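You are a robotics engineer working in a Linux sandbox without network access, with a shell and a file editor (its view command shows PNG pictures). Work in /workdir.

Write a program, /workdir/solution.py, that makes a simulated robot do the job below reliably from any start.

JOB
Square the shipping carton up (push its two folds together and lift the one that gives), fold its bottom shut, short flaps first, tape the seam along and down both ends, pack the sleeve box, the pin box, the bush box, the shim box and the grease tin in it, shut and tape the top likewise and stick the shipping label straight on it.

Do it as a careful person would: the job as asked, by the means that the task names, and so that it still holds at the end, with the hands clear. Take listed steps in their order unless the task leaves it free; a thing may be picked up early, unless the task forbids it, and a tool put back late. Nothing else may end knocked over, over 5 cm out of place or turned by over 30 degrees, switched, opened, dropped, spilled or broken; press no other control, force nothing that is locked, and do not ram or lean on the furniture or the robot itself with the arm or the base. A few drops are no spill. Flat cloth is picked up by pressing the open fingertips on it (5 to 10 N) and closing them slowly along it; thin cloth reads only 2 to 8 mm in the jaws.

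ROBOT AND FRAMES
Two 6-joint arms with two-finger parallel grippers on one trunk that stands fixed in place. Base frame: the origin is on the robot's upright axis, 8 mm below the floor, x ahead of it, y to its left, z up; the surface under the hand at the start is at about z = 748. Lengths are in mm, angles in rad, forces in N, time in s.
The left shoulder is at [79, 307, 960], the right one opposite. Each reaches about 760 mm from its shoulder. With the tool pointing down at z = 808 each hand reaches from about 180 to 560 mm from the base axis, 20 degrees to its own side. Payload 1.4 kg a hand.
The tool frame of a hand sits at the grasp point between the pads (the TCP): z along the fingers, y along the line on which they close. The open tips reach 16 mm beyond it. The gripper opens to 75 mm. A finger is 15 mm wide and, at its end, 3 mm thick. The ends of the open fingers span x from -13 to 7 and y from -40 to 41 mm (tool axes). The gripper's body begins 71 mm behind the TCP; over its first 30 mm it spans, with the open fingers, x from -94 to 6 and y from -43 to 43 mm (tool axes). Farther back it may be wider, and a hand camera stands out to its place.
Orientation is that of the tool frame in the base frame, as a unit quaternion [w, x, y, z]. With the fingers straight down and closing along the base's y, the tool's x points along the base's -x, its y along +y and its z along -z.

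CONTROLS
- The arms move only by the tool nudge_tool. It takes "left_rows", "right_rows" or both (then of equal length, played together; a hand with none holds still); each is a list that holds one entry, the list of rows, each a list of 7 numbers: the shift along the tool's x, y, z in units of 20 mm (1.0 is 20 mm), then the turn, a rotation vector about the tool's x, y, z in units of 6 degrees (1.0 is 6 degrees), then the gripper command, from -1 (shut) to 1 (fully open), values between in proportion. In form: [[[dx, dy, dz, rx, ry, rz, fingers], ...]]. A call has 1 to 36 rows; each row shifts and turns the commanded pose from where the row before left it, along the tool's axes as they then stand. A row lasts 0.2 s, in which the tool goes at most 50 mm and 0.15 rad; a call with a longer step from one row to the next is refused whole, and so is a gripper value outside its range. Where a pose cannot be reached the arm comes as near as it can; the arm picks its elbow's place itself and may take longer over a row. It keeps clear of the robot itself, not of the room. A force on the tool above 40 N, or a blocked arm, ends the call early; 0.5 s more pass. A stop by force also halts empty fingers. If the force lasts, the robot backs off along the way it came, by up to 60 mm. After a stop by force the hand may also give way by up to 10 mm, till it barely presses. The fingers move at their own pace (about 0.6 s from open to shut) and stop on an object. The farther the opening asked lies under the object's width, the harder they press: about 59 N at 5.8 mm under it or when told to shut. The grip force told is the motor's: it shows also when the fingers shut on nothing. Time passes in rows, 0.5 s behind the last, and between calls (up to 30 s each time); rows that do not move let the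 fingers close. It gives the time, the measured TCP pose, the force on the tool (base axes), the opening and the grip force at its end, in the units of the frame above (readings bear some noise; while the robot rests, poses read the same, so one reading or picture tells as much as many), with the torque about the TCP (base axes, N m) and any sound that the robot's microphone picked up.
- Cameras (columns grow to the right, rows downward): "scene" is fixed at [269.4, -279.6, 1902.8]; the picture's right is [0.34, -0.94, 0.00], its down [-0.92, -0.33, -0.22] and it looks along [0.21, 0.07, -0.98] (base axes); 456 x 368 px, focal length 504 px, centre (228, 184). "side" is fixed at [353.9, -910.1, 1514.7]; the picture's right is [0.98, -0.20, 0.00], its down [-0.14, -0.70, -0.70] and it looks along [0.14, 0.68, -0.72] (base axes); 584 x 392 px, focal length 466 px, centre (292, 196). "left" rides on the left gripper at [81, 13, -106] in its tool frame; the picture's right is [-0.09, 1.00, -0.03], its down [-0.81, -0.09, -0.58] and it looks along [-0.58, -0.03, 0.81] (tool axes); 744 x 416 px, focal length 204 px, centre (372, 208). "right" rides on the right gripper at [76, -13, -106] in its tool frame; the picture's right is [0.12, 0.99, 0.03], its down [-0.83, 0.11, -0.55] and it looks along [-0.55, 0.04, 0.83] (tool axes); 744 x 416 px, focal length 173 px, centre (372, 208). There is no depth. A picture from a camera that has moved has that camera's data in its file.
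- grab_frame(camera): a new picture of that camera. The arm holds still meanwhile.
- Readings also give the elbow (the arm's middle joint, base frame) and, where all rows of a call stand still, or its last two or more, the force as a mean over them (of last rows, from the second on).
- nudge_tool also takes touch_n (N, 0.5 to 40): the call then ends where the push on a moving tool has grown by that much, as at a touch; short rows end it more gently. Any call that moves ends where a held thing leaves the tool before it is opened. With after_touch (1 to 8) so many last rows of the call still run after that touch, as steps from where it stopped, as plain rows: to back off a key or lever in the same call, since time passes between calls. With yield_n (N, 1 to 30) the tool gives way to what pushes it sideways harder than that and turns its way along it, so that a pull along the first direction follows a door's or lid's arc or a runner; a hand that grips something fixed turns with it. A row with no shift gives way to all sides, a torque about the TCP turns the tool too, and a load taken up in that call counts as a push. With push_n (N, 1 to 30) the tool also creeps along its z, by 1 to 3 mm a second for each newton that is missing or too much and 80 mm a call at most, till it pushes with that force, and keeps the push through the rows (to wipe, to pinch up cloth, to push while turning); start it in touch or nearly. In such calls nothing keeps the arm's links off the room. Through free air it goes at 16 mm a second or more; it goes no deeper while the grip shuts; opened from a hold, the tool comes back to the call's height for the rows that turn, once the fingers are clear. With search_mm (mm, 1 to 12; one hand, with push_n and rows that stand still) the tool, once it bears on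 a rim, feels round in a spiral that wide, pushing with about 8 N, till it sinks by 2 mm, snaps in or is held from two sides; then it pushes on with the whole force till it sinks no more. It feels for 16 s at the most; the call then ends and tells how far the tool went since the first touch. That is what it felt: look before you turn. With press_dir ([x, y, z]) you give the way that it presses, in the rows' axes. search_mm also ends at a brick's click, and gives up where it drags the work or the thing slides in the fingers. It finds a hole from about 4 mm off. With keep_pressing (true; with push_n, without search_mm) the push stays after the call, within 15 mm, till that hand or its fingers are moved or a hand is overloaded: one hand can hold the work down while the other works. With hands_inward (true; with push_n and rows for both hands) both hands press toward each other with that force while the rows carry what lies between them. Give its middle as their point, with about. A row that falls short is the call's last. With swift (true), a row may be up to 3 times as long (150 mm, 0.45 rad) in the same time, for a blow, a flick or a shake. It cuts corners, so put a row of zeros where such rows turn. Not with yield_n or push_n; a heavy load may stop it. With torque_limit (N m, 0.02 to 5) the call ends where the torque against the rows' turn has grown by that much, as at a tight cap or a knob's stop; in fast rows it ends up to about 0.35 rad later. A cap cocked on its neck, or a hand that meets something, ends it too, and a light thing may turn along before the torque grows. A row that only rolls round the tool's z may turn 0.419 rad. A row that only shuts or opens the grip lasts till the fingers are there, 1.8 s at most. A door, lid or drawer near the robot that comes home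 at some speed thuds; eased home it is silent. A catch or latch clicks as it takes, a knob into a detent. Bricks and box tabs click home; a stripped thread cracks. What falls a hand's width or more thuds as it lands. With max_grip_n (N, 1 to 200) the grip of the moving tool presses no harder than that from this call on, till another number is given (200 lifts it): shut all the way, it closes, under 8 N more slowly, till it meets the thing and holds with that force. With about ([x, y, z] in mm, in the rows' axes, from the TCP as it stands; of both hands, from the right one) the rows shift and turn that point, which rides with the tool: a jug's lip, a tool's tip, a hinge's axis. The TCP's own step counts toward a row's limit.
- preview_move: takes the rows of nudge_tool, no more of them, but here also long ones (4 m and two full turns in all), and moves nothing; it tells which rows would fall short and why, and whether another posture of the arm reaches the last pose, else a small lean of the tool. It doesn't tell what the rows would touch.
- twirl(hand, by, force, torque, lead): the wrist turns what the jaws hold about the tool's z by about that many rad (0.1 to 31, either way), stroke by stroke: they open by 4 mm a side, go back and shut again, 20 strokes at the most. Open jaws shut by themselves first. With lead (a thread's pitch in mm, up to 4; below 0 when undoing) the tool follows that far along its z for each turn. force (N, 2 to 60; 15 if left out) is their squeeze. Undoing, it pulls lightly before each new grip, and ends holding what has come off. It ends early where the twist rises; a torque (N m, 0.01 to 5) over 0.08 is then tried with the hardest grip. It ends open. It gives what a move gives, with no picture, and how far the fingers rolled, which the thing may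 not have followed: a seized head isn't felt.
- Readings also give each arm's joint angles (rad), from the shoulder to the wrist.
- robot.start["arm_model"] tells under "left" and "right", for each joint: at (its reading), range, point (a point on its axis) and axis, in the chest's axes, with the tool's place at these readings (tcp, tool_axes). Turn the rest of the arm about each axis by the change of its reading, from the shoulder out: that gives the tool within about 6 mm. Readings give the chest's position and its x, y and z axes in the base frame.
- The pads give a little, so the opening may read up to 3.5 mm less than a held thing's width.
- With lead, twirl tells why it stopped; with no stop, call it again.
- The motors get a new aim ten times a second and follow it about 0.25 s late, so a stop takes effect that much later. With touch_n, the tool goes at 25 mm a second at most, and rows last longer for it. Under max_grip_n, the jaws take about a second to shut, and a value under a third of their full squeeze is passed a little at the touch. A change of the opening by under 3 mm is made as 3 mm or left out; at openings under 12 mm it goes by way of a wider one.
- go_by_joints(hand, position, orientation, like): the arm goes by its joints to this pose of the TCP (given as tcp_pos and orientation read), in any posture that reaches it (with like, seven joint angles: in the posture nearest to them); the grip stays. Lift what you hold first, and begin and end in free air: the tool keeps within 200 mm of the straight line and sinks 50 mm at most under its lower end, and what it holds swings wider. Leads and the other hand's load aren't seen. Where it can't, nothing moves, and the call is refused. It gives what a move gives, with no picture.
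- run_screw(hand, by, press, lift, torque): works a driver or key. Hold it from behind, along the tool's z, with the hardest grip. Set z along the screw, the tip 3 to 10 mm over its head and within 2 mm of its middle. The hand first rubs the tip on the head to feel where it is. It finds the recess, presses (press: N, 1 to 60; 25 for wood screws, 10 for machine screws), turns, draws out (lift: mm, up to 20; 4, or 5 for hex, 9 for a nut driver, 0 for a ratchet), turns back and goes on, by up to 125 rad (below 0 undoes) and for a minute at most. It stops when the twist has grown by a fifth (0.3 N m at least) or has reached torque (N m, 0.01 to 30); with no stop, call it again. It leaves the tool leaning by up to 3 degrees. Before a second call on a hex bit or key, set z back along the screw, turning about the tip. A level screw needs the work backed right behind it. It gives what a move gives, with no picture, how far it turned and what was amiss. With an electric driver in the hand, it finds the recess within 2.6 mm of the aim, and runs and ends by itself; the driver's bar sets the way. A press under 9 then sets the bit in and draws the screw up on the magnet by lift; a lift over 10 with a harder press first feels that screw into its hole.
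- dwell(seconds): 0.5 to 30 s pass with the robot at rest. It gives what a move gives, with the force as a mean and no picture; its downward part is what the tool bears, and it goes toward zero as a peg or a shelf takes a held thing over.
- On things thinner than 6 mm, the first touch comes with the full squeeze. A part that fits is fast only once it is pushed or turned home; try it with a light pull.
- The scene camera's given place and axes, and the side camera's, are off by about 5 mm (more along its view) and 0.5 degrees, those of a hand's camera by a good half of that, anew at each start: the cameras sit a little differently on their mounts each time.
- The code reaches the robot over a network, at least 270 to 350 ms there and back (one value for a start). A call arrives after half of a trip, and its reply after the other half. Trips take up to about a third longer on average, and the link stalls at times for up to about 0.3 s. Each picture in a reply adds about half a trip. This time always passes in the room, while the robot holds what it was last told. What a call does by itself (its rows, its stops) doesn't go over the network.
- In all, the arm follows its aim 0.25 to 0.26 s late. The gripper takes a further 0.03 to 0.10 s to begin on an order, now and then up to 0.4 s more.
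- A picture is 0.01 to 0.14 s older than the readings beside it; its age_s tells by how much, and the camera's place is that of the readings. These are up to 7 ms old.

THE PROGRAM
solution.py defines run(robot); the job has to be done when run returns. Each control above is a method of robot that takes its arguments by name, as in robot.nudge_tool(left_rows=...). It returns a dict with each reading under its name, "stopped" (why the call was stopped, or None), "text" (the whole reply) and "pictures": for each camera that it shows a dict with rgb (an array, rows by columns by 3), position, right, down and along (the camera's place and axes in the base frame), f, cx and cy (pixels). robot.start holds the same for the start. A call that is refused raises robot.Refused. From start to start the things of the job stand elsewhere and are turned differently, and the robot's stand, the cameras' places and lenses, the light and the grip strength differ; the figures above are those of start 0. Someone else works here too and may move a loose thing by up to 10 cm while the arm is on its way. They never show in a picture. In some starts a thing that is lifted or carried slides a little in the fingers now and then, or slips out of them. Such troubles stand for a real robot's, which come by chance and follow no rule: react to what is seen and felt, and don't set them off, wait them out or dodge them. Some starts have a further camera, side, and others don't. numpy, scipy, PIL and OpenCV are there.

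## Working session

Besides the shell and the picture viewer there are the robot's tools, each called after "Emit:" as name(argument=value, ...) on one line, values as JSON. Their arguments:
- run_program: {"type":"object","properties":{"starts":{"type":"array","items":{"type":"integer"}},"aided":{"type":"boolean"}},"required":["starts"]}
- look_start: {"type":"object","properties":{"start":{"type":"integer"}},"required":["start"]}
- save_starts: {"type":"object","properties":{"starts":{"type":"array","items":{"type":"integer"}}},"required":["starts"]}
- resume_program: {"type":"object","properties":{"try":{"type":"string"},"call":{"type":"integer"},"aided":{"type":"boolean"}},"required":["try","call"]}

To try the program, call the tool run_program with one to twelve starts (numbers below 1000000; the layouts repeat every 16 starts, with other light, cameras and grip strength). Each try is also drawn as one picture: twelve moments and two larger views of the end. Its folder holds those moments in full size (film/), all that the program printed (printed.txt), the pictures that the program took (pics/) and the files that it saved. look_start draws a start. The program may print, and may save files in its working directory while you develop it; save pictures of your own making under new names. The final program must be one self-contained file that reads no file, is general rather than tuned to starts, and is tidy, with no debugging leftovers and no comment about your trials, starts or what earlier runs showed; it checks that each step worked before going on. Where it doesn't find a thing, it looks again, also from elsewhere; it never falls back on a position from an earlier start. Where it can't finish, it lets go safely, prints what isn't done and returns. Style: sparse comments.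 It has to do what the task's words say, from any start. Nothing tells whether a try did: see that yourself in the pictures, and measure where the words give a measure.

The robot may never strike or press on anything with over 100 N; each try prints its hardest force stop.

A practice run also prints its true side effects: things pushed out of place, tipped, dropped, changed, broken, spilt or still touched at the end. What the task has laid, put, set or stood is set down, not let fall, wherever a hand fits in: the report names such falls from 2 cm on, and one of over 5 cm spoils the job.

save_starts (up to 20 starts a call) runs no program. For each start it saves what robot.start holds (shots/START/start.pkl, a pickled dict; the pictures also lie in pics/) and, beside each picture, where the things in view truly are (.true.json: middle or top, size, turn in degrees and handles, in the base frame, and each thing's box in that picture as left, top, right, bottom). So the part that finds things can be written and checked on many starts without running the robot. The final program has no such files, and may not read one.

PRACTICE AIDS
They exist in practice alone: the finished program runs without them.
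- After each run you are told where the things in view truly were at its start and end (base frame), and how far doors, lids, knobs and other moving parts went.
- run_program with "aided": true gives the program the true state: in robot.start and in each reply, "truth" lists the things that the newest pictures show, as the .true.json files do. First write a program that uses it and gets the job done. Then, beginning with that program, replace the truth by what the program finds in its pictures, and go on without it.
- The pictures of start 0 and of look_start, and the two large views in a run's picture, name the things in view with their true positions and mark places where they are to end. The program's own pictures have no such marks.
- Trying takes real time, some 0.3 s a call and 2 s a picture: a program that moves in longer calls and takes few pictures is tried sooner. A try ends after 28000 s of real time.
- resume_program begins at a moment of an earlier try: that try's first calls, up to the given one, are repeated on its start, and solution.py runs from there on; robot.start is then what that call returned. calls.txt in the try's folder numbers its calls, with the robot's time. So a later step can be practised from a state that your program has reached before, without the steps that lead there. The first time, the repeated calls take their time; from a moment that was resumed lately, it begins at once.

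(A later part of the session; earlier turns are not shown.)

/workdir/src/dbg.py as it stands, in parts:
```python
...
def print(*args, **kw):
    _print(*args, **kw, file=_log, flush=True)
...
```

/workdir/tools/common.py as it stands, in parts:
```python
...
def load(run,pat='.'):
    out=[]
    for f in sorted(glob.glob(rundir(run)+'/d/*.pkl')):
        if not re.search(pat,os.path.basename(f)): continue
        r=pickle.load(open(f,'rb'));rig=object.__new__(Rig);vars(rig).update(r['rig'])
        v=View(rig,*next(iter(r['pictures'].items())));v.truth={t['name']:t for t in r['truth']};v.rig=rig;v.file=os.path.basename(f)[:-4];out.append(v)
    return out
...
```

```bash
cd /workdir && cat src/things.py src/job.py src/dbg.py exp/common.py exp/f1.py build.py
```

```text
CARD, LENGTH, WIDTH, FLAP, INSET = 3.7, 220.0, 150.0, 76.4, 3.0
HALF_HEIGHT = (48.1, 44.1, 48.1, 44.1)


def panels(opening, flaps=np.zeros((2, 4))):
    """Walls and flaps, seen from the front wall's outer middle: x along it, y to the top, z to the back wall."""
    side = WIDTH * vec(math.cos(opening), 0, math.sin(opening))
    a, b = vec(-LENGTH / 2, 0, CARD), vec(LENGTH / 2, 0, CARD)
    creases = [a, b, b + side, a + side, a]
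    bodies = []
    for k, half in enumerate(HALF_HEIGHT):
        run = creases[k + 1] - creases[k]
        along = unit(run)
        out = vec(along[2], 0, -along[0])
        bodies.append(block(creases[k] - half * EY, run, 2 * half * EY, CARD * out))
        for end, angles in zip((-EY, EY), flaps):
            c, s = math.cos(angles[k]), math.sin(angles[k])
            face = s * end + c * out
            bodies.append(block(creases[k] + INSET * along + half * end + CARD / 2 * (out - face),
                                run - 2 * INSET * along, FLAP * (c * end - s * out), CARD * face))
    return np.array(bodies)


def flat_carton(x):
    return vec(x[0], x[1], 0) + panels(2 * DEG) @ turn(x[2] * EZ).T


class Carton:
    """Its middle and axes (as in panels), its opening and its flaps: bottom, top by front, right, back, left."""

    def __init__(self, p, R):
        self.p, self.R, self.opening, self.flaps = p, R, 2 * DEG, np.zeros((2, 4))

    def bodies(self, opening=None, flaps=None):
        own = panels(self.opening if opening is None else opening, self.flaps if flaps is None else flaps)
        return self.p + (own - own[::3].mean((0, 1))) @ self.R.T

    def origin(self):
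        return self.bodies()[0].mean(0) - CARD / 2 * self.R[:, 2]

    def track(self, rig, views, shift=8, opening=0.05, flaps=0.0, learn=False):
        def shape(x):
            bodies = (self.bodies(x[3], x[4:].reshape(2, 4)) - self.p) @ turn(x[2] * EZ).T
            return bodies + (x[0], x[1], -bodies[..., 2].min())

        guess = np.r_[self.p[:2], 0, self.opening, self.flaps.ravel()]
        spread = np.r_[shift, shift, shift / 100, opening, np.ravel(flaps + 0 * self.flaps)] + 1e-3
        x, doubt, seen = fit(rig, views, shape, guess, spread, card_rim, (20, 14, 9, 6, 4, 2.5, 2.5), learn)
        self.p = shape(x)[::3].mean((0, 1)) + rig.table * EZ
        self.R, self.opening, self.flaps = turn(x[2] * EZ) @ self.R, x[3], x[4:].reshape(2, 4)
        note("track", self.p, (x - guess)[:3] / (1, 1, DEG), x[3:] / DEG, doubt[:4] / (1, 1, DEG, DEG), round(seen, 2))
        return seen
TIP = vec(2, 0, 15.5)
NO_PUSH = np.zeros(3)


def hand(ahead, tilt=0.0, lean=0.0, roll=0.0):
    """The tool pointing down, rolled, leant to the left and then tilted toward the level direction ahead (degrees)."""
    return frame(EZ, ahead) @ turn(-tilt * DEG * EY) @ turn(lean * DEG * EX) @ turn(math.pi * EY) @ turn(roll * DEG * EZ)


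def tip_at(point, R, opening=0, tip=TIP):
    return point - R @ tip, R, opening


def shifted(pose, shift):
    return (pose[0] + shift, *pose[1:])


def level(heading):
    return vec(math.cos(heading * DEG), math.sin(heading * DEG), 0)


class Packer(Planner):
    def look(self, arm, target, heading, tilt, distance, leeway=1.0):
        room = Room(self.obstacles())

        def pose(heading, tilt, roll, distance):
            R = hand(level(heading), tilt, 0, roll)
            return target - distance * R[:, 2], R, arm.opening

        middle, spread = vec(heading, tilt, 0, distance), vec(30 * leeway, 20 * leeway, 90, 0.25 * distance)
        style = self.choose(lambda *style: [(room, {arm.side: pose(*style)})], middle - spread, middle + spread, "look")
        self.travel(arm, *pose(*style))
        arm.idle = True
        return self.view(arm.side)

    def watch(self, **doubts):
        views = [self.look(self.right, self.carton.p, 45, 45, 210), self.look(self.left, self.carton.p, -50, 50, 210),
                 self.view("scene")]
        self.carton.track(self.rig, views, **doubts)

    def drag(self, goal, heading):
        """Slides the flat carton under the open fingertips."""
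        carton, right = self.carton, self.right
        room = Room(self.obstacles())
        yaw = wrap(heading - math.atan2(carton.R[1, 1], carton.R[0, 1]))
        ends = (carton.p, 0), (vec(*goal[:2], carton.p[2]), yaw)

        def poses(heading, tilt):
            return [tip_at(p + 6.3 * EZ, turn(yaw * EZ) @ hand(level(heading), tilt), 75, TIP + 5 * EX) for p, yaw in ends]

        first, last = poses(*self.choose(lambda *style: [(room, {"right": pose}) for pose in poses(*style)],
                                         (-40, 0), (70, 40), "slide the carton"))
        self.travel(right, *shifted(first, 30 * EZ))
        self.go(right, first, at(push=-13 * EZ), speed=40)
        self.go(right, last, speed=60, spin=0.2, rest=1)
        self.go(right, at(push=NO_PUSH), shifted(last, 40 * EZ))
        carton.p, carton.R = ends[1][0], turn(yaw * EZ) @ carton.R
        self.watch(shift=15, opening=0)

    def square(self):
        carton, left, right = self.carton, self.left, self.right
        c, u, v = carton.origin(), carton.R[:, 0], carton.R[:, 1]
        others = self.obstacles(False)
        rooms = {a: Room(others + list(c + panels(a * DEG) @ carton.R.T)) for a in (2, 60, 90, 135)}

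        def pin(along, tilt, lean):
            return tip_at(c + along * u - 124.5 * v + CARD * EZ, hand(v, tilt, lean, 90))

        def scoop(angle, across, lean, heading, roll):
            R = turn(heading * DEG * EZ) @ hand(v, 0, lean, roll)
            radial, radius = math.cos(angle * DEG) * u + math.sin(angle * DEG) * EZ, max(130, 146 - angle / 2)
            point = c + 110 * u + across * v + CARD * EZ + radius * radial - 6 * np.cross(radial, v)
            return tip_at(point, R, 75, TIP - 40.5 * EY)

        def plan(*style):
            yield rooms[2], {"left": pin(*style[:3]), "right": shifted(scoop(1, *style[3:]), 16 * u)}
            for angle in (135, 90, 60):
                yield rooms[angle], {"left": pin(*style[:3]), "right": scoop(angle, *style[3:])}

        style = self.choose(plan, (-20, 30, -25, -36, 34, -30, -20), (30, 40, 15, -20, 50, 20, 20), "square the carton")
        pose = pin(*style[:3])
        self.travel(left, *shifted(pose, 25 * EZ - 10 * v))
        self.go(left, shifted(pose, 3 * EZ - 10 * v), speed=40)
        self.settle(left, within=1)
        self.go(left, shifted(pose, 3 * EZ + 6 * v), speed=20, rest=1)
        self.go(left, shifted(pose, 6 * v), at(push=3 * v - 12 * EZ), speed=20, rest=1)
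        pose = scoop(1, *style[3:])
        self.travel(right, *shifted(pose, 16 * u + 30 * EZ))
        self.go(right, shifted(pose, 16 * u), speed=30)
        self.settle(right, within=1)
        self.go(right, shifted(pose, 14 * u - 3 * EZ), shifted(pose, -7 * u - 3 * EZ), speed=20, rest=1)
        self.go(right, *[scoop(a, *style[3:]) for a in (8, 16, 24)], speed=30)
        self.go(right, *[scoop(a, *style[3:]) for a in range(33, 144, 10)], speed=70, rest=2)
        note(ang("w"))
        self.go(right, *[scoop(a, *style[3:]) for a in range(133, 90, -10)], speed=70)
        note(ang("w"))
        self.go(right, shifted(scoop(90, *style[3:]), 45 * u), speed=25)
        note(ang("w"))
        self.go(left, at(push=NO_PUSH), at(left.aim[0] + 20 * EZ - 25 * v))
        carton.opening = 83 * DEG
        carton.p += c - carton.origin()
        self.watch(opening=0.15)
        note(ang("w"))

    def tumble(self, across, reach, quarter, goal, yaw=0.0, offset=np.zeros(3)):
        """Takes the carton between the hands, turns it about the line between them and sets it down at the goal."""
        carton, left, right = self.carton, self.left, self.right
        own, others = carton.bodies() - carton.p, self.obstacles(False)
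        ahead, skew = np.cross(EZ, across), turn((math.pi / 2 - carton.opening) * carton.R[:, 1])
        stages = []
        for t in np.r_[0, np.linspace(0, 1, 7), 1]:
            R = turn(t * yaw * EZ) @ turn(-t * quarter * math.pi / 2 * across)
            p = carton.p + t * (goal - carton.p)
            p[2] = self.rig.table - (own @ R.T)[..., 2].min() + (20 if 0 < len(stages) < 8 else 0)
            stages.append((p, R, Room(others + list(p + own @ R.T))))

        def hands(stage, style, off=0.0):
            p, R, _ = stages[stage]
            t = min(max(stage - 1, 0), 6) / 6
            turning = R @ skew @ hand(ahead, style[0], -style[1], 90)
            pivot = R @ skew @ R.T @ turn(t * yaw * EZ) @ hand(ahead, style[2] - t * quarter * style[3], style[4], 90)
            return {"left": tip_at(p + R @ (offset - (reach + off) * across), turning, 50),
                    "right": tip_at(p + R @ (offset + (reach + off) * across), pivot)}

        style = self.choose(lambda *style: ((stages[k][2], hands(k, style, 3)) for k in (0, 8, 7, 1, 4, 2, 6)),
                            (0, 70, 10, 0, 70), (90, 86, 90, 60, 84), "turn the carton")
        for arm in (left, right):
            self.travel(arm, *hands(0, style, 25)[arm.side])
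        self.move(**hands(0, style, 8), speed=50)
        self.settle(left, right)
        self.move(**hands(0, style, 0), speed=20)
        track = [{side: (*pose, 0.8 * (0 < k < 8) * EZ - SIGN[side] * 9 * stages[k][1] @ across) for side, pose in hands(k, style).items()} for k in range(9)]
        snap("scene")
        self.move(**{side: [at(push=t * pose[3]) for t in np.linspace(0, 1, 12)] for side, pose in track[0].items()})
        for poses in track:
            self.move(**poses, speed=60, spin=0.3, rest=1)
            note(left.p - left.aim[0], right.p - right.aim[0], [a.p + a.R @ TIP - S.fresh.get(f"shipping carton {a.side} wall", {"centre": 0})["centre"] for a in (left, right)], ang("w"))
        self.move(**{side: [at(push=NO_PUSH), pose] for side, pose in hands(8, style, 25).items()}, speed=40)
        carton.p, carton.R = stages[-1][0], stages[-1][1] @ carton.R
        self.watch(opening=0.1)
import pickle, os, time, base64, zlib, traceback
np.set_printoptions(precision=1, suppress=True, linewidth=200)
_print = print
_log = open("log.txt", "w")
def print(*args, **kw):
    _print(*args, **kw, file=_log, flush=True)
note = print
class Spy:
    def __init__(s, robot):
        s.r, s.start, s.Refused, s.n, s.truth, s.pics, s.tag = robot, robot.start, robot.Refused, 0, {}, 0, ""
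        s.note(robot.start)
    def note(s, reply):
        s.fresh = {t["name"]: t for t in reply.get("truth", [])}
        s.truth.update(s.fresh)
    def __getattr__(s, name):
        def call(**kw):
            s.n += 1
            reply = getattr(s.r, name)(**kw)
            s.note(reply)
            if reply.get("stopped"): print("STOP", s.n, reply["stopped"][:110])
            if "out of reach" in reply.get("text", "") and name == "nudge_tool": print("SHORT", s.n, reply["text"].split("arm can:")[1].split("\n")[0][:110])
            if name != "grab_frame":
                open("text.txt", "a").write(f"{s.n} " + " | ".join(l for l in reply.get("text", "").split("\n") if not l.startswith(("left_", "right_", "chest"))) + " LAG " + str([np.round(1000 * (a.command - np.delete(reply[k + "_joint angles"], 2))).astype(int).tolist() for k, a in J.arms.items() if k + "_joint angles" in reply]) + "\n")
            if name == "grab_frame":
                os.makedirs("d", exist_ok=True)
                pickle.dump(dict(pictures={kw["camera"]: reply["pictures"][kw["camera"]]}, truth=list(s.fresh.values()), rig=vars(J.rig)), open(f"d/{s.n:04d}_{kw['camera']}{s.tag}.pkl", "wb"))
            return reply
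        return call
def snap(*cams, tag=""):
    S.tag = tag and "_" + tag
    for c in cams: S.grab_frame(camera=c)
    S.tag = ""
def _pack(o, memo):
    if isinstance(o, Spy): return ("__spy__",)
    if type(o).__name__ in globals() and type(o) is globals()[type(o).__name__] and hasattr(o, "__dict__"):
        if id(o) not in memo:
            memo[id(o)] = d = {"__cls__": type(o).__name__}
            d.update({k: _pack(v, memo) for k, v in vars(o).items()})
        return memo[id(o)]
    if isinstance(o, dict): return {k: _pack(v, memo) for k, v in o.items() if k not in ("pictures", "truth")}
    if isinstance(o, (list, tuple)): return type(o)(_pack(v, memo) for v in o)
    return o
def _unpack(o, memo):
    if isinstance(o, tuple) and len(o) == 1 and isinstance(o[0], str) and o[0] == "__spy__": return S
    if isinstance(o, dict) and "__cls__" in o:
        if id(o) not in memo:
            memo[id(o)] = x = object.__new__(globals()[o["__cls__"]])
            vars(x).update({k: _unpack(v, memo) for k, v in o.items() if k != "__cls__"})
        return memo[id(o)]
    if isinstance(o, dict): return {k: _unpack(v, memo) for k, v in o.items()}
    if isinstance(o, (list, tuple)): return type(o)(_unpack(v, memo) for v in o)
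    return o
def mark(name):
    pickle.dump((S.n, S.truth, _pack(J, {})), open(f"mark_{name}.pkl", "wb"))
    print(f"== {name} call {S.n} t {J.last['time_s']:.0f}")
RESUME = None
def run(robot):
    global S, J
    S = Spy(robot)
    names = list(STEPS)
    if RESUME:
        S.n, old, d = pickle.loads(zlib.decompress(base64.b64decode(RESUME[1])))
        S.truth = {**old, **S.truth}
        d["__cls__"] = "Job"
        J = _unpack(d, {})
        names = names[names.index(RESUME[0]) + 1:] if RESUME[0] in names else names
    else:
        J = Job(S)
    try:
        for name in names:
            getattr(J, name)(); mark(name)
    except Exception:
        print(traceback.format_exc()[-900:])
def down(heading, tilt=0.0, roll=0.0, lean=0.0):
    return turn(heading * DEG * EZ) @ turn(lean * DEG * EX) @ turn((180 - tilt) * DEG * EY) @ turn(roll * DEG * EZ)
def brief(arm, tag=""):
    print(tag, arm.side[0], np.round(arm.p), "off", arm.p - arm.aim[0], "F", arm.force)
def ang(*names):
    th = {"".join(w[0] if w != "back" else "k" for w in n.split()[2:]): t for n, t in S.fresh.items() if "shipping carton" in n}
    if "kw" in th: th["w"] = {"now": 180 - th["kw"]["now"]}
    for n in ("lw", "rw"):
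        if n in th: th["w"] = th[n]
    return " ".join(f"{n}={th[n]['now']:.1f}" if n in th else f"{n}=?" for n in names) + " in " + str([int(v) for v in th["i"]["top"]] + [int(th["i"]["yaw"])] if "i" in th else "") + (f" tilt {th['']['tilt']}" if "" in th else "")
def flatframe():
    t = S.truth["shipping carton inside"]
    u = turn(t["yaw"] * DEG * EZ) @ EX; v = np.cross(EZ, u)
    return vec(*t["top"]) + 42 * v - 78.7 * EZ, u, v
def explain(steps, value):
    if value >= 0.8: return ""
    out = []
    for k, (room, poses) in enumerate(steps):
        whole = []
        for side, arm in J.arms.items():
            if side in poses:
                p, R, opening = poses[side][:3]
                q = J.rig.posture(side, p, R, exact=False)
                own = np.vstack([hand_balls(opening), arm.carried]); ft = np.hypot(own[:, 0] - 2, own[:, 2] - 15.5)
                h, links = placed(own, p, R), arm_balls(side, q)
                d = np.where(ft > 14, room.distances(h) / np.clip(0.12 * ft, 1, 15), 9)
                t = f"{k}{side[0]} "
                out += [(margin(q) / .3, t + "J%d" % (1 + np.minimum(q - LIMITS[:, 0] - (0, 0, .455, 0, 0, 0), LIMITS[:, 1] - q).argmin())), (d.min(), t + f"ball{own[d.argmin(), :3].round().astype(int).tolist()}@{h[d.argmin(), :3].round().astype(int).tolist()}"), (room.distance(links[7:-1]) / 20, t + "link"), (min(STAND.distance(h), STAND.distance(links[7:-1]) - 30) / 20, t + "stand")]
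            else: h, links = J.balls(arm, arm.wanted)
            whole.append(np.vstack([h, links + (0, 0, 0, 12)]))
        out.append((ball_distance(*whole) / 20, f"{k} arms"))
    return " | ".join(f"{v:.2f} {t}" for v, t in sorted(out)[:3])
class Common(Packer):
    def obstacles(self, carton=True):
        B = [block(vec(160, -900, self.rig.table - 40), 900 * EX, 1800 * EY, 40 * EZ)]
        for n, t in S.truth.items():
            if "size" in t and len(t["size"]) == 3 and "carton" not in n:
                if "gun" in n:
                    if len(self.right.carried): continue
                    G = turn(t["yaw"] * DEG * EZ); o = vec(*t["centre"][:2], self.rig.table)
                    B += [o + b @ G.T for b in GUN_BLOCKS]; continue
                R = turn(t["yaw"] * DEG * EZ); s = np.maximum(t["size"], 2)
                B.append(t["centre"] + (CORNERS - .5) * s @ R.T)
        if carton and hasattr(self, "carton"): B += list(self.carton.bodies())
        return B
    def calibrate(self):
        c, u, v = flatframe()
        rig = self.rig
        rng = np.random.default_rng(3)
        views = []
        ring = np.array([c + x * u + y * v for x in np.linspace(-110, 260, 9) for y in np.linspace(-123, 123, 6) if abs(x - 75) > 180 or abs(y) > 120])
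        park = {o: (vec(200, -SIGN[o] * 560, 980), down(-SIGN[o] * 60, 10), 0) for o in SIGN}
        self.swing(**park); views.append(self.view("scene"))
        for s in SIGN:
            w = View(rig, s, self.robot.start["pictures"][s])
            poses = []; cl = self.judge(self.arms[s], self.obstacles())
            while len(poses) < 150:
                p = vec(rng.uniform(230, 680), rng.uniform(-520, 300), c[2] + rng.uniform(120, 260))
                hd = math.degrees(math.atan2(p[1] + 300 * SIGN[s], p[0] - 60))
                R = turn(hd * DEG * EZ) @ turn((180 - rng.uniform(-35, 70)) * DEG * EY) @ turn(rng.uniform(-60, 60) * DEG * EX) @ turn(rng.uniform(-115, 115) * DEG * EZ)
                if margin(inverse(s, p, R)) < 0.08: continue
                w.p, w.R = p + R @ rig.mount[s][0], R @ rig.mount[s][1]
                if w.p[2] < c[2] + 150 or w.p[0] < 170: continue
                px = w.project(ring)
                ok = w.shows(px) & ~((np.abs(px[:, 0] - 372) < np.minimum(110, px[:, 1] - 190)))
                if ok.mean() > 0.7 and np.linalg.norm(w.p - ring.mean(0)) < 400 and (p - c) @ v < 120 and cl(inverse(s, p, R)) > 40: poses.append(inverse(s, p, R))
            Q = np.array(poses); pick = [0]
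            while len(pick) < 11: pick.append(np.min([np.linalg.norm((Q - Q[i]) * (3, 1.5, 1, 1, 1, .6), axis=1) for i in pick], 0).argmax())
            while pick:
                q = self.arms[s].wanted
                i = min(pick, key=lambda i: np.abs(Q[i] - q).sum()); pick.remove(i)
                self.travel(self.arms[s], *rig.tool(s, Q[i]), blocks=[b + 35 * EZ for b in self.obstacles()]); views.append(self.view(s))
            self.travel(self.arms[s], *park[s])
        self.flat, doubt, seen = fit(rig, views, flat_carton, [c[0], c[1], math.atan2(u[1], u[0])], [2, 2, .005], card_rim, (30, 25, 20, 12, 8, 5, 3, 2.5, 2.5), True)
        self.bodies = flat_carton(self.flat) + rig.table * EZ
        print(len(views), c, self.flat, doubt, seen, rig.table)
        if hasattr(fit, "debug"): print("slack", fit.debug[0][44:].reshape(-1, 6).std(0) * [1, 1, 1, 1e3, 1e3, 1e3])
    def begin(self):
        R = turn(self.flat[2] * EZ)
        self.carton = Carton(vec(*self.flat[:2], self.rig.table) + R @ vec(75, 0, 6.3), R)
    def axes(self):
        u = turn(self.flat[2] * EZ) @ EX
        return vec(*self.flat[:2], self.rig.table), u, np.cross(EZ, u)
    def best(self, arm, options, opening=None, blocks=None, show=True):
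        cl = self.judge(arm, self.obstacles(False)[1:] if blocks is None else blocks, opening)
        out = []
        for k, (p, R) in enumerate(options):
            q = self.rig.posture(arm.side, p, R)
            out.append((min(margin(q) * 100, cl(q)), k, round(margin(q), 2), round(cl(q))))
        if show: print("best", max(out))
        return options[max(out)[1]]
    def peek(self, arm, target, eye, tag="", clear=15):
        rng = np.random.default_rng(0); rig = self.rig; seat, axes = rig.mount[arm.side]
        cl = self.judge(arm, self.obstacles()); out = []
        for k in range(1500):
            R = down(rng.uniform(-180, 180), rng.uniform(-40, 90), rng.uniform(-180, 180))
            p = eye - R @ seat; d = (target - eye) @ R @ axes
            if d[2] <= 0 or abs(d[0] / d[2]) > 1 or not -0.7 < d[1] / d[2] < 0.0: continue
            q = rig.posture(arm.side, p, R)
            if margin(q) > 0.05: out.append((np.hypot(*d[:2]) / d[2] + 0.1 * np.abs(q - arm.wanted).sum(), q))
        for _, q in sorted(out, key=lambda o: o[0]):
            if cl(q) > clear:
                self.travel(arm, *rig.tool(arm.side, q)); snap(arm.side, tag=tag); return
        print("no look", eye)
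ROLLER = vec(141.5, -50.5, 29)
GRIP = vec(-50, -17.5, 24), turn(140 * DEG * EY)
GUN_BALLS = np.vstack([chain((-140, -17, 29, 22), (-30, -17, 29, 22), 5), [(35 + 28 * math.cos(a), 7 + 28 * math.sin(a), 29, 36) for a in np.arange(8) * math.pi / 4],
                       [(x, y, z, 15) for x, y in ((140, -50), (122, -32), (100, -25)) for z in (12, 29, 46)]])
def gun_pose(roller, d, lean):
    c, s = math.cos(lean * DEG), math.sin(lean * DEG)
    x, y = -(c * EZ + s * d), -(c * d - s * EZ)
    G = np.column_stack([x, y, np.cross(x, y)])
    return roller + G @ (GRIP[0] - ROLLER), G @ GRIP[1]
def gunstate():
    g = S.fresh.get("red tape gun")
    return (str([g["centre"], g["handles"][0], g["tilt"]]) if g else "") + str([(n, t) for n, t in S.fresh.items() if "tape" in n and "gun" not in n])

GUN_BLOCKS = [block(vec(-153, -29, 0), 135 * EX, 23 * EY, 48 * EZ), block(vec(80, -62, 0), 74 * EX, 45 * EY, 55 * EZ)] + [vec(35, 7, 0) + block(vec(-55, -23, 0), 110 * EX, 46 * EY, 57 * EZ) @ turn(a * DEG * EZ).T for a in (0, 45, 90, 135)]
class Job(Common):
    def slide(self):
        self.drag(vec(470, -125), -0.06); print(flatframe()[:2], self.carton.origin())
    def stand(self):
        u = self.carton.R[:, 0]
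        self.tumble(u, 115, 1, vec(460, -150, 0), wrap(-90 * DEG - math.atan2(u[1], u[0])), -10 * self.carton.R[:, 1])
        print(ang("w", "ftf", "ktf"), S.fresh.get("shipping carton"))
STEPS = ["calibrate", "begin", "slide", "square", "stand"]
#!/usr/bin/env python3
"""build.py exp/X.py [RUN[:start] MARK]: dev solution.py; with RUN MARK embeds the state after that step."""
import sys,glob,base64,zlib,pickle,os
lib=[f for f in ('base','vision','motion','plan','things','job') if os.path.exists(f'/workdir/src/{f}.py')]
parts=[open(f'/workdir/src/{f}.py').read().strip('\n') for f in lib]
if sys.argv[1]!='final': parts+=[open('/workdir/src/dbg.py').read(),open('/workdir/exp/common.py').read(),open(sys.argv[1]).read()]
if len(sys.argv)>2:
    run,*st=sys.argv[2].split(':');d=glob.glob('/workdir/runs/%03d_*%s'%(int(run),'start'+st[0] if st else ''))[0]
    raw=open(f'{d}/mark_{sys.argv[3]}.pkl','rb').read()
    parts.append(f'RESUME = ({sys.argv[3]!r}, {base64.b64encode(zlib.compress(raw))!r})')
    print('resume try',os.path.basename(d),'call',pickle.loads(raw)[0])
open('/workdir/solution.py','w').write('\n\n\n'.join(parts)+'\n')
compile(open('/workdir/solution.py').read(),'solution.py','exec')
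```

```bash
cd /workdir && cat src/vision.py tools/common.py exp/e9.py dry.py mont.py lg tx; ls runs | tail -5; ls runs/051*/ runs/051*/d
```

```text
SLACK = [0.8] * 3 + [0.004] * 3
CORNERS = np.array([[i, j, k] for i in (0, 1) for j in (0, 1) for k in (0, 1)], float)


def block(origin, a, b, c):
    return origin + CORNERS @ np.array([a, b, c])


def camera_pose(picture):
    U, _, V = np.linalg.svd(np.array([picture["right"], picture["down"], picture["along"]]).T)
    return vec(*picture["position"]), U @ V


class Rig:
    """Estimates of the joints' offsets, the seats of the cameras and arms, and the table's height."""

    PART = {"left": slice(0, 17), "right": slice(17, 34), "scene": slice(34, 40)}

    def __init__(self, start):
        self.mount = {}
        for side in SIGN:
            p, R = forward(side, np.delete(start[side + "_joint angles"], 2))
            eye, axes = camera_pose(start["pictures"][side])
            self.mount[side] = R.T @ (eye - p), R.T @ axes
        arm = [0.02, 0.03, 0.04, 0.06, 0.03, 0.035, 3, 3, 4, 0.005, 0.005, 0.005, 4, 3, 3, 0.005, 0.006]
        trunk = np.zeros((5, 41))
        trunk[:, 12:17] = trunk[:, 29:34] = np.diag([12, 5, 5, 0.01, 0.025])
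        self.state = np.r_[np.zeros(40), 740.0]
        self.weight = np.linalg.inv(np.diag(vec(*arm, *arm, 5, 5, 10, 0.009, 0.009, 0.009, 8) ** 2) + trunk.T @ trunk)

    @property
    def table(self):
        return self.state[-1]

    def tool(self, side, q, state=None, weight=None):
        """Where the tool truly is at these joint readings."""
        x = (self.state if state is None else state)[self.PART[side]]
        p, R = forward(side, q + x[:6] + GEAR_GIVE * (gravity(side, q) if weight is None else weight))
        lean, foot = turn([x[15], x[16], 0]), vec(60, 0, 900)
        return foot + x[12:15] + lean @ (p - foot), lean @ R

    def posture(self, side, p, R, exact=True):
        """The joint readings at which the tool truly has this pose."""
        x = self.state[self.PART[side]]
        lean, foot = turn([x[15], x[16], 0]), vec(60, 0, 900)
        q = inverse(side, foot + lean.T @ (p - foot - x[12:15]), lean.T @ R) - x[:6]
        return q - GEAR_GIVE * gravity(side, q) if exact else q

    def eye(self, view, state):
        x = state[self.PART[view.name]]
        if view.name == "scene":
            return view.given[0] + x[:3], turn(x[3:]) @ view.given[1]
        p, R = self.tool(view.name, view.joints, state, view.weight)
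        seat, axes = self.mount[view.name]
        return p + R @ (seat + x[6:9]), R @ turn(x[9:12]) @ axes


class View:
    def __init__(self, rig, name, picture):
        self.name = name
        self.given = camera_pose(picture)
        self.f, self.centre = picture["f"], vec(picture["cx"] - 0.5, picture["cy"] - 0.5)
        self.rgb = cv2.GaussianBlur(np.asarray(picture["rgb"], np.float32), (0, 0), 0.7)
        if name in SIGN:
            seat, axes = rig.mount[name]
            R = self.given[1] @ axes.T
            self.joints = inverse(name, self.given[0] - R @ seat, R)
            self.weight = gravity(name, self.joints)
            self.p, self.R = seat, axes
            column, row = self.project(vec(-15, 0, -115)).astype(int)
            row = min(row, len(self.rgb) - 20)
            grey = self.rgb[row - 20:row + 20, column - 25:column + 25].mean((0, 1)) + 1
            self.rgb *= grey.mean() / grey
        self.p, self.R = rig.eye(self, rig.state)

    def project(self, points):
        d = (points - self.p) @ self.R
        return d[..., :2] / np.maximum(d[..., 2:], 5) * self.f + self.centre

    def ray(self, pixels):
        d = (pixels - self.centre) / self.f
        return d @ self.R.T[:2] + self.R[:, 2]

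    def on_level(self, pixels, z):
        d = self.ray(pixels)
        return self.p + d * (z - self.p[2]) / np.minimum(d[..., 2:], -1e-3)

    def shows(self, pixels, border=2):
        return ((pixels >= border) & (pixels < np.array(self.rgb.shape[1::-1]) - 1 - border)).all(-1)

    def sample(self, pixels):
        pixels = pixels.astype(np.float32)
        return cv2.remap(self.rgb, pixels[..., 0], pixels[..., 1], cv2.INTER_LINEAR, borderMode=cv2.BORDER_CONSTANT)


def tint(rgb):
    """Redness and blueness (log ratios to green), and brightness."""
    log = np.log(rgb + 6)
    return log[..., 0] - log[..., 1], log[..., 2] - log[..., 1], rgb.mean(-1)


def is_card(rgb):
    red, blue, light = tint(rgb)
    return (red > 0.08) & (red < 0.42) & (blue < -0.1) & (blue > -0.62) & (light > 22)


def is_room(rgb):
    red, _, light = tint(rgb)
    return (red < -0.07) & (light > 25)


def card_rim(inner, outer):
    return is_card(inner) & is_room(outer)


def outline(view, bodies, spacing=5):
    """Points on the common outline of convex bodies: two corners, the share between them and the normal."""
    found, hulls, first = [], [], 0
    for body in bodies:
        pixels = view.project(body)
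        depth = (body - view.p) @ view.R[:, 2]
        a = cv2.convexHull(pixels.astype(np.float32), returnPoints=False)[:, 0]
        b = np.roll(a, -1)
        length = np.linalg.norm(pixels[b] - pixels[a], axis=1) + 1e-9
        normals = (pixels[b] - pixels[a])[:, ::-1] * (1, -1) / length[:, None]
        hulls.append((normals, (normals * pixels[a]).sum(1)))
        for i, j, count, normal in zip(a, b, np.minimum(length / spacing + 0.5, 40).astype(int), normals):
            if min(depth[i], depth[j]) > 5:
                found += [(first + i, first + j, (k + 0.5) / count, *normal) for k in range(count)]
        first += len(body)
    found = np.array(found).reshape(-1, 5)
    pixels = view.project(between(np.vstack(bodies), found)) + 0.05 * found[:, 3:]
    keep = view.shows(pixels, 3)
    for normals, distances in hulls:
        keep &= (pixels @ normals.T - distances).max(1) > 0
    return found[keep]


def between(corners, marks):
    a, b = corners[..., marks[:, 0].astype(int), :], corners[..., marks[:, 1].astype(int), :]
    return a + marks[:, 2:3] * (b - a)


def find_edges(view, pixels, normals, reach, rim):
    """How far along each normal the nearest fitting edge lies, and whether there is one."""
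    steps = np.arange(-math.ceil(reach) - 3, math.ceil(reach) + 3.1, 0.5)
    colours = view.sample(pixels[:, None] + steps[:, None] * normals[:, None])
    inner, outer = colours[:, :-12], colours[:, 12:]
    slope = ((colours[:, 4:-8] - colours[:, 8:-4]) * (inner - outer)).sum(2)
    slope /= np.linalg.norm(inner - outer, axis=2) + 1
    peak = rim(inner, outer)[:, 1:-1] & (slope[:, 1:-1] >= slope[:, :-2]) & (slope[:, 1:-1] > slope[:, 2:])
    best = (peak * slope[:, 1:-1] / (1 + (steps[7:-7] / reach) ** 2)).argmax(1)
    rows = np.arange(len(pixels))
    before, top, after = (slope[rows, best + k] for k in range(3))
    return steps[best + 7] + 0.25 * (before - after) / np.minimum(before - 2 * top + after, -1e-3), peak[rows, best]


def fit(rig, views, shape, guess, spread, rim, reaches=(16, 10, 6, 4, 2.5, 2.5), learn=False):
    """Fits the parameters of a shape to its outline in the views; gives them, their doubt and the share seen."""
    guess = np.asarray(guess, float)
    size, fixed = len(guess), len(rig.state)
    start = np.r_[rig.state, guess, np.zeros(6 * len(views))]
    slack = [[0.1] * 3 + [1e-4] * 3 if v.name == "scene" else SLACK for v in views]
    prior = np.diag(np.r_[np.ones(fixed), spread, np.ravel(slack)] ** -2.0)
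    prior[:fixed, :fixed] = rig.weight
    x, own = start.copy(), slice(fixed, fixed + size)
    for reach in reaches:
        level = x[fixed - 1] * EZ
        bodies = [body + level for body in shape(x[own])]
        corners = np.vstack(bodies)
        motion = np.array([0 * corners + EZ] + [(np.vstack(shape(x[own] + d)) + level - corners) / 1e-4
                                                for d in 1e-4 * np.eye(size)])
        systems, seen, expected = [], 0, 1
        for k, view in enumerate(views):
            free = fixed + size + 6 * k + np.arange(6)
            part = np.arange(fixed)[rig.PART[view.name]]
            p, R = rig.eye(view, x)
            nudged = [rig.eye(view, x[:fixed] + 1e-5 * (np.arange(fixed) == i)) for i in part]
            twists = np.array([np.r_[p2 - p, (R2 @ R.T)[(2, 0, 1), (1, 2, 0)]] for p2, R2 in nudged]) / 1e-5
            view.p, view.R = p + x[free[:3]], turn(x[free[3:]]) @ R
            marks = outline(view, bodies)
            expected += len(marks)
            if not len(marks):
                continue
            miss, found = find_edges(view, view.project(between(corners, marks)), marks[:, 3:], reach, rim)
            marks, miss = marks[found], miss[found]
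            seen += np.sum(np.abs(miss) < 1.2)
            arm = between(corners, marks) - view.p
            d = arm @ view.R
            pull = np.c_[marks[:, 3:], -(marks[:, 3:] * d[:, :2]).sum(1) / d[:, 2]] * view.f / d[:, 2:] @ view.R.T
            by_eye = -np.c_[pull, np.cross(arm, pull)]
            J = np.c_[by_eye @ twists.T, (between(motion, marks) * pull).sum(2).T, by_eye]
            systems.append((np.r_[part, fixed - 1:fixed + size, free], J, miss))
        step = np.zeros(len(x))
        for scale in (reach, reach / 2, reach / 4, reach / 5):
            H, g = prior.copy(), prior @ (start - x)
            for index, J, miss in systems:
                weight = 1 / (1 + ((miss - J @ step[index]) / scale) ** 2) / max(0.7, reach / 5) ** 2
                H[np.ix_(index, index)] += J.T * weight @ J
                g[index] += J.T @ (weight * miss)
            step = np.linalg.solve(H, g)
        x += step
    doubt = np.linalg.inv(H)
    if learn:
        rig.state, rig.weight = x[:fixed], np.linalg.inv(doubt[:fixed, :fixed])
    fit.debug = x, systems
    return x[own], np.sqrt(np.diag(doubt)[own]), seen / expected
exec(open('/workdir/src/base.py').read());exec(open('/workdir/src/motion.py').read());exec(open('/workdir/src/vision.py').read());exec(open('/workdir/src/plan.py').read())
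import glob,pickle,sys,json,time,os
np.set_printoptions(precision=1,suppress=True,linewidth=200)
exec('T=3.7\n'+'def frame_of'+open('/workdir/tools/fit0.py').read().split('def frame_of')[1].split('if __name__')[0])
note=print
class Bot: pass
def start(i):
    b=Bot();b.last=pickle.load(open(f'/workdir/shots/{i}/start.pkl','rb'));b.joints=lambda s:np.delete(vec(*b.last[s+'_joint angles']),2)
    b.truth=list({t['name']:t for f in glob.glob(f'/workdir/shots/{i}/pics/*.true.json') for t in json.load(open(f))['things']}.values())
    return b
def overlay(views,bodies,out='/workdir/v/m.png',cols=2,sc=1):
    ims=[]
    for v in views:
        o=cv2.resize(np.clip(v.rgb[:,:,::-1],0,255).astype(np.uint8),None,fx=sc,fy=sc)
        m=outline(v,bodies)
        for x in v.project(between(np.vstack(bodies),m)): cv2.circle(o,tuple(np.round((x+.5)*sc-.5).astype(int)),1,(255,0,0),-1)
        ims.append(o)
    h=max(i.shape[0] for i in ims);w=max(i.shape[1] for i in ims)
    ims=[np.pad(i,((0,h-i.shape[0]),(0,w-i.shape[1]),(0,0))) for i in ims]
    while len(ims)%cols: ims.append(np.zeros_like(ims[0]))
    cv2.imwrite(out,np.vstack([np.hstack(ims[i:i+cols]) for i in range(0,len(ims),cols)]))
import re
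for _f in ('things',):
    if os.path.exists(f'/workdir/src/{_f}.py'): exec(open(f'/workdir/src/{_f}.py').read())
def rundir(run):
    run=str(run)
    return sorted(glob.glob('/workdir/runs/*'),key=lambda s:int(os.path.basename(s).split('_')[0]))[-1] if run=='last' else glob.glob('/workdir/runs/%03d_*%s'%(int(run.split(':')[0]),'start'+run.split(':')[1] if ':' in run else ''))[0]
def load(run,pat='.'):
    out=[]
    for f in sorted(glob.glob(rundir(run)+'/d/*.pkl')):
        if not re.search(pat,os.path.basename(f)): continue
        r=pickle.load(open(f,'rb'));rig=object.__new__(Rig);vars(rig).update(r['rig'])
        v=View(rig,*next(iter(r['pictures'].items())));v.truth={t['name']:t for t in r['truth']};v.rig=rig;v.file=os.path.basename(f)[:-4];out.append(v)
    return out
def tile(ims,cols,out='/workdir/v/m.png',gamma=0.7):
    ims=[(255*(np.clip(i[:,:,::-1],0,255)/255)**gamma).astype(np.uint8) for i in ims]
    h=max(i.shape[0] for i in ims);w=max(i.shape[1] for i in ims)
    ims=[np.pad(i,((0,h-i.shape[0]),(0,w-i.shape[1]),(0,0))) for i in ims]
    while len(ims)%cols: ims.append(np.zeros_like(ims[0]))
    cv2.imwrite(out,np.vstack([np.hstack(ims[i:i+cols]) for i in range(0,len(ims),cols)]))
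def ortho(v,o,R,x0,x1,y0,y1,sc,grid=20):
    X,Y=np.meshgrid(np.arange(x0,x1,1/sc),np.arange(y1,y0,-1/sc))
    im=v.sample(v.project(o+X[...,None]*R[:,0]+Y[...,None]*R[:,1])).astype(np.uint8)
    for x in range(-400,400,grid):
        for y in range(-400,400,grid): cv2.circle(im,(int((x-x0)*sc),int((y1-y)*sc)),2 if x%100==0 and y%100==0 else 1,(255,255,255) if x%100==0 or y==0 else (0,0,255),-1)
    return im
class Job(Common):
    def take(self):
        Rt = self.right
        g = S.truth["red tape gun"]; G = turn(g["yaw"] * DEG * EZ); c = vec(*g["centre"][:2], self.rig.table)
        p, R = c + G @ GRIP[0], G @ GRIP[1]
        self.travel(Rt, p + 70 * EZ, R, 60); self.go(Rt, at(p), speed=60); self.settle(Rt)
        self.grip(Rt, 0); print(Rt.gap, gunstate()); snap("right")
        Rt.burden = 4.1, GRIP[1].T @ (vec(20, -5, 25) - GRIP[0]); Rt.carried = placed(GUN_BALLS, -GRIP[1].T @ GRIP[0], GRIP[1].T)
        self.go(Rt, at(p + 130 * EZ), speed=60, rest=2); brief(Rt, gunstate()); snap("right")
    def obstacles(self, carton=True):
        if len(self.right.carried): S.truth.pop("red tape gun", None)
        return super().obstacles(carton)
    def hang(self):
        Rt, L = self.right, self.left
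        top = self.rig.table + 12.6
        self.travel(Rt, *gun_pose(vec(570, -200, top + 50), -EX, 25)); self.settle(Rt); brief(Rt, gunstate()); snap("right")
        R = down(-70, 45); p = vec(480, -70, top) - R @ vec(7, 0, 15.5)
        self.travel(L, p + 30 * EZ, R, 75); self.go(L, at(p), at(push=-12 * EZ), speed=40); snap("left")
    def draw(self):
        Rt, L = self.right, self.left
        c, u, v = self.axes()
        self.go(L, at(push=0 * EZ), at(L.aim[0] + 100 * EZ + 200 * EY))
        def to(x, z, lean, push=0, pic=False):
            self.go(Rt, at(*gun_pose(c - 35 * u + x * v + (z + 22) * EZ, -v, lean)), at(push=-push * EZ), speed=40, spin=0.25, rest=3); brief(Rt, f"{x} {z} {lean} " + gunstate())
            if pic: snap("left")
        self.go(Rt, at(*gun_pose(c - 35 * u + 40 * v + 60 * EZ, -v, 45))); self.settle(Rt)
        to(40, 0, 45, 20); to(0, 0, 45, 20); to(-45, 0, 45, 0); to(-70, 30, 30, 0, True)
        to(40, 20, 30); to(40, 0, 30, 6); to(-45, 0, 10, 6);  to(-45, 0, 0, 20); to(-70, 0, 0, 0); to(-90, 30, 0, 0, True)
        to(-45, 0, 20, 15); to(45, 0, 25, 0); to(45, 30, 25, 0); to(-80, 40, 25, 0, True)
STEPS = ["hang", "draw"]
#!/usr/bin/env python3
"""dry.py START: runs solution.py on an ideal kinematic robot, reports poses out of reach."""
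import sys,os,pickle,json,glob,traceback
os.makedirs('/tmp/dry',exist_ok=True);os.chdir('/tmp/dry')
G={};exec(compile(open('/workdir/solution.py').read(),'/workdir/solution.py','exec'),G);np=G['np']
class Fake:
    class Refused(Exception): pass
    def __init__(s,i):
        s.start=pickle.load(open(f'/workdir/shots/{i}/start.pkl','rb'))
        s.start['truth']=[] if G['RESUME'] else list({t['name']:t for f in glob.glob(f'/workdir/shots/{i}/pics/*.true.json') for t in json.load(open(f))['things']}.values())
        s.r=dict(s.start);s.seen=set();s.n=0
    def nudge_tool(s,**k):
        s.r=dict(s.r);s.n+=1
        for side,arm in G['J'].arms.items():
            s.r.update({side+'_finger_gap':arm.opening,side+'_joint angles':list(np.insert(arm.wanted,2,0))})
            for row in k.get(side+'_rows',[[]])[0]:
                assert np.linalg.norm(row[:3])*20<=50 and np.linalg.norm(row[3:6])*6*np.pi/180<=.15,row
                n=len(k[side+'_rows'][0])
        s.r['time_s']+=.9+.2*n
        return s.r
    def dwell(s,seconds): return s.r
    def grab_frame(s,camera): return {'pictures':{camera:s.start['pictures'][camera]},'truth':s.start['truth']}
f=Fake(sys.argv[1]);step=G['Arm'].step
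def check(arm,*a):
    o=step(arm,*a);m=G['margin'](arm.wanted)
    J=G['J'];cl=J.judge(arm,[G['block'](G['vec'](160,-900,J.rig.table-50),900*G['EX'],1800*G['EY'],40*G['EZ'])])(arm.wanted)
    if m<0 or cl<0:
        ln=tuple(f'{x.name}:{x.line[:50]}' for x in traceback.extract_stack() if x.filename.endswith('solution.py') and x.name not in('run','play','move','go','<listcomp>'))
        if ln not in f.seen: print('REACH',arm.side,round(m,2),'clear',round(cl),a[0].round(),np.array2string(arm.wanted,precision=2),*ln[-2:])
        f.seen.add(ln)
    return o
G['Arm'].step=check;G['fit']=lambda rig,views,shape,guess,*a,**k:(np.array(guess,float),np.zeros(len(guess)),.8)
G['run'](f);print('dry',f.n,'calls',round(f.r['time_s']),'s');t=open('log.txt').read()
print('\n'.join(l[:220] for l in t.split('Traceback')[0].split('\n') if ' | ' in l or len(sys.argv)>2));print(*[l for l in t.strip().split('\n')[-5:] if '^^' not in l] if 'Error' in t else t.strip().split('\n')[-1:],sep='\n')
#!/usr/bin/env python3
"""mont.py RUN pattern [cols] [scale] [x0 y0 x1 y1]: montage of saved pictures -> v/m.png"""
import sys,glob,pickle,cv2,numpy as np,os,re
run=sys.argv[1]
os.system('rm -f '+os.environ.get('OUT','/workdir/v/m.png'))
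run=sorted(glob.glob('/workdir/runs/*'),key=lambda s:int(os.path.basename(s).split('_')[0]))[-1] if run=='last' else glob.glob('/workdir/runs/%03d_*%s'%(int(run.split(':')[0]),'start'+run.split(':')[1] if ':' in run else ''))[0]
fs=[f for f in sorted(glob.glob(run+'/d/*.pkl')) if re.search(sys.argv[2],os.path.basename(f))]
cols=int(sys.argv[3]) if len(sys.argv)>3 else 2
sc=float(sys.argv[4]) if len(sys.argv)>4 else 1
ims=[]
for f in fs:
    r=pickle.load(open(f,'rb'));cam,p=next(iter(r['pictures'].items()));im=p['rgb']
    if len(sys.argv)>5:
        x0,y0,x1,y1=map(int,sys.argv[5:9]);im=im[y0:y1,x0:x1]
    if cam in('left','right') and os.environ.get('FLIP','1')=='1': im=im[::-1,::-1]
    im=cv2.resize(np.ascontiguousarray(im[:,:,::-1]),None,fx=sc,fy=sc,interpolation=cv2.INTER_CUBIC if sc>1 else cv2.INTER_AREA)
    g=float(os.environ.get('GAMMA',1))
    if g!=1: im=(255*(im/255)**g).astype(np.uint8)
    cv2.putText(im,os.path.basename(f)[:-4],(3,12),0,0.45,(0,255,255),1)
    ims.append(im)
h=max(i.shape[0] for i in ims);w=max(i.shape[1] for i in ims)
ims=[np.pad(i,((0,h-i.shape[0]),(0,w-i.shape[1]),(0,0))) for i in ims]
while len(ims)%cols: ims.append(np.zeros_like(ims[0]))
cv2.imwrite(os.environ.get('OUT','/workdir/v/m.png'),np.vstack([np.hstack(ims[i:i+cols]) for i in range(0,len(ims),cols)]))
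print(run,len(fs))
#!/bin/bash
d=$(ls -d /workdir/runs/* | sort -t/ -k4 -n | tail -1); [ -n "$1" ] && d=$(ls -d /workdir/runs/$(printf %03d $1)_*); cat $d/log.txt
#!/bin/bash
d=$(ls -d /workdir/runs/* | sort -t/ -k4 -n | tail -1); [ -n "$1" ] && d=$(ls -d /workdir/runs/$(printf %03d $1)_*); sed 's/LAG.*//; s/[a-z]* joints allow[^]]*]//g; s/time_s: [0-9.]*//; s/|//g' $d/text.txt | grep '[a-z]' | cut -c1-200
047_start6
048_start6
049_start6
050_start6
051_start6
runs/051_start6/:
calls.txt
d
film
film.png
log.txt
mark_square.pkl
mark_stand.pkl
pics
printed.txt
solution.py
text.txt

runs/051_start6/d:
0091_right.pkl
0093_left.pkl
0094_scene.pkl
0103_scene.pkl
0116_right.pkl
0118_left.pkl
0119_scene.pkl
```

```bash
cd /workdir && cat shots/6/pics/*scene*.true.json 2>/dev/null | python3 -c "
import json,sys
for t in json.load(sys.stdin): print(t)
" 2>/dev/null || ls -R shots/6
```

```text
time_s
things
```

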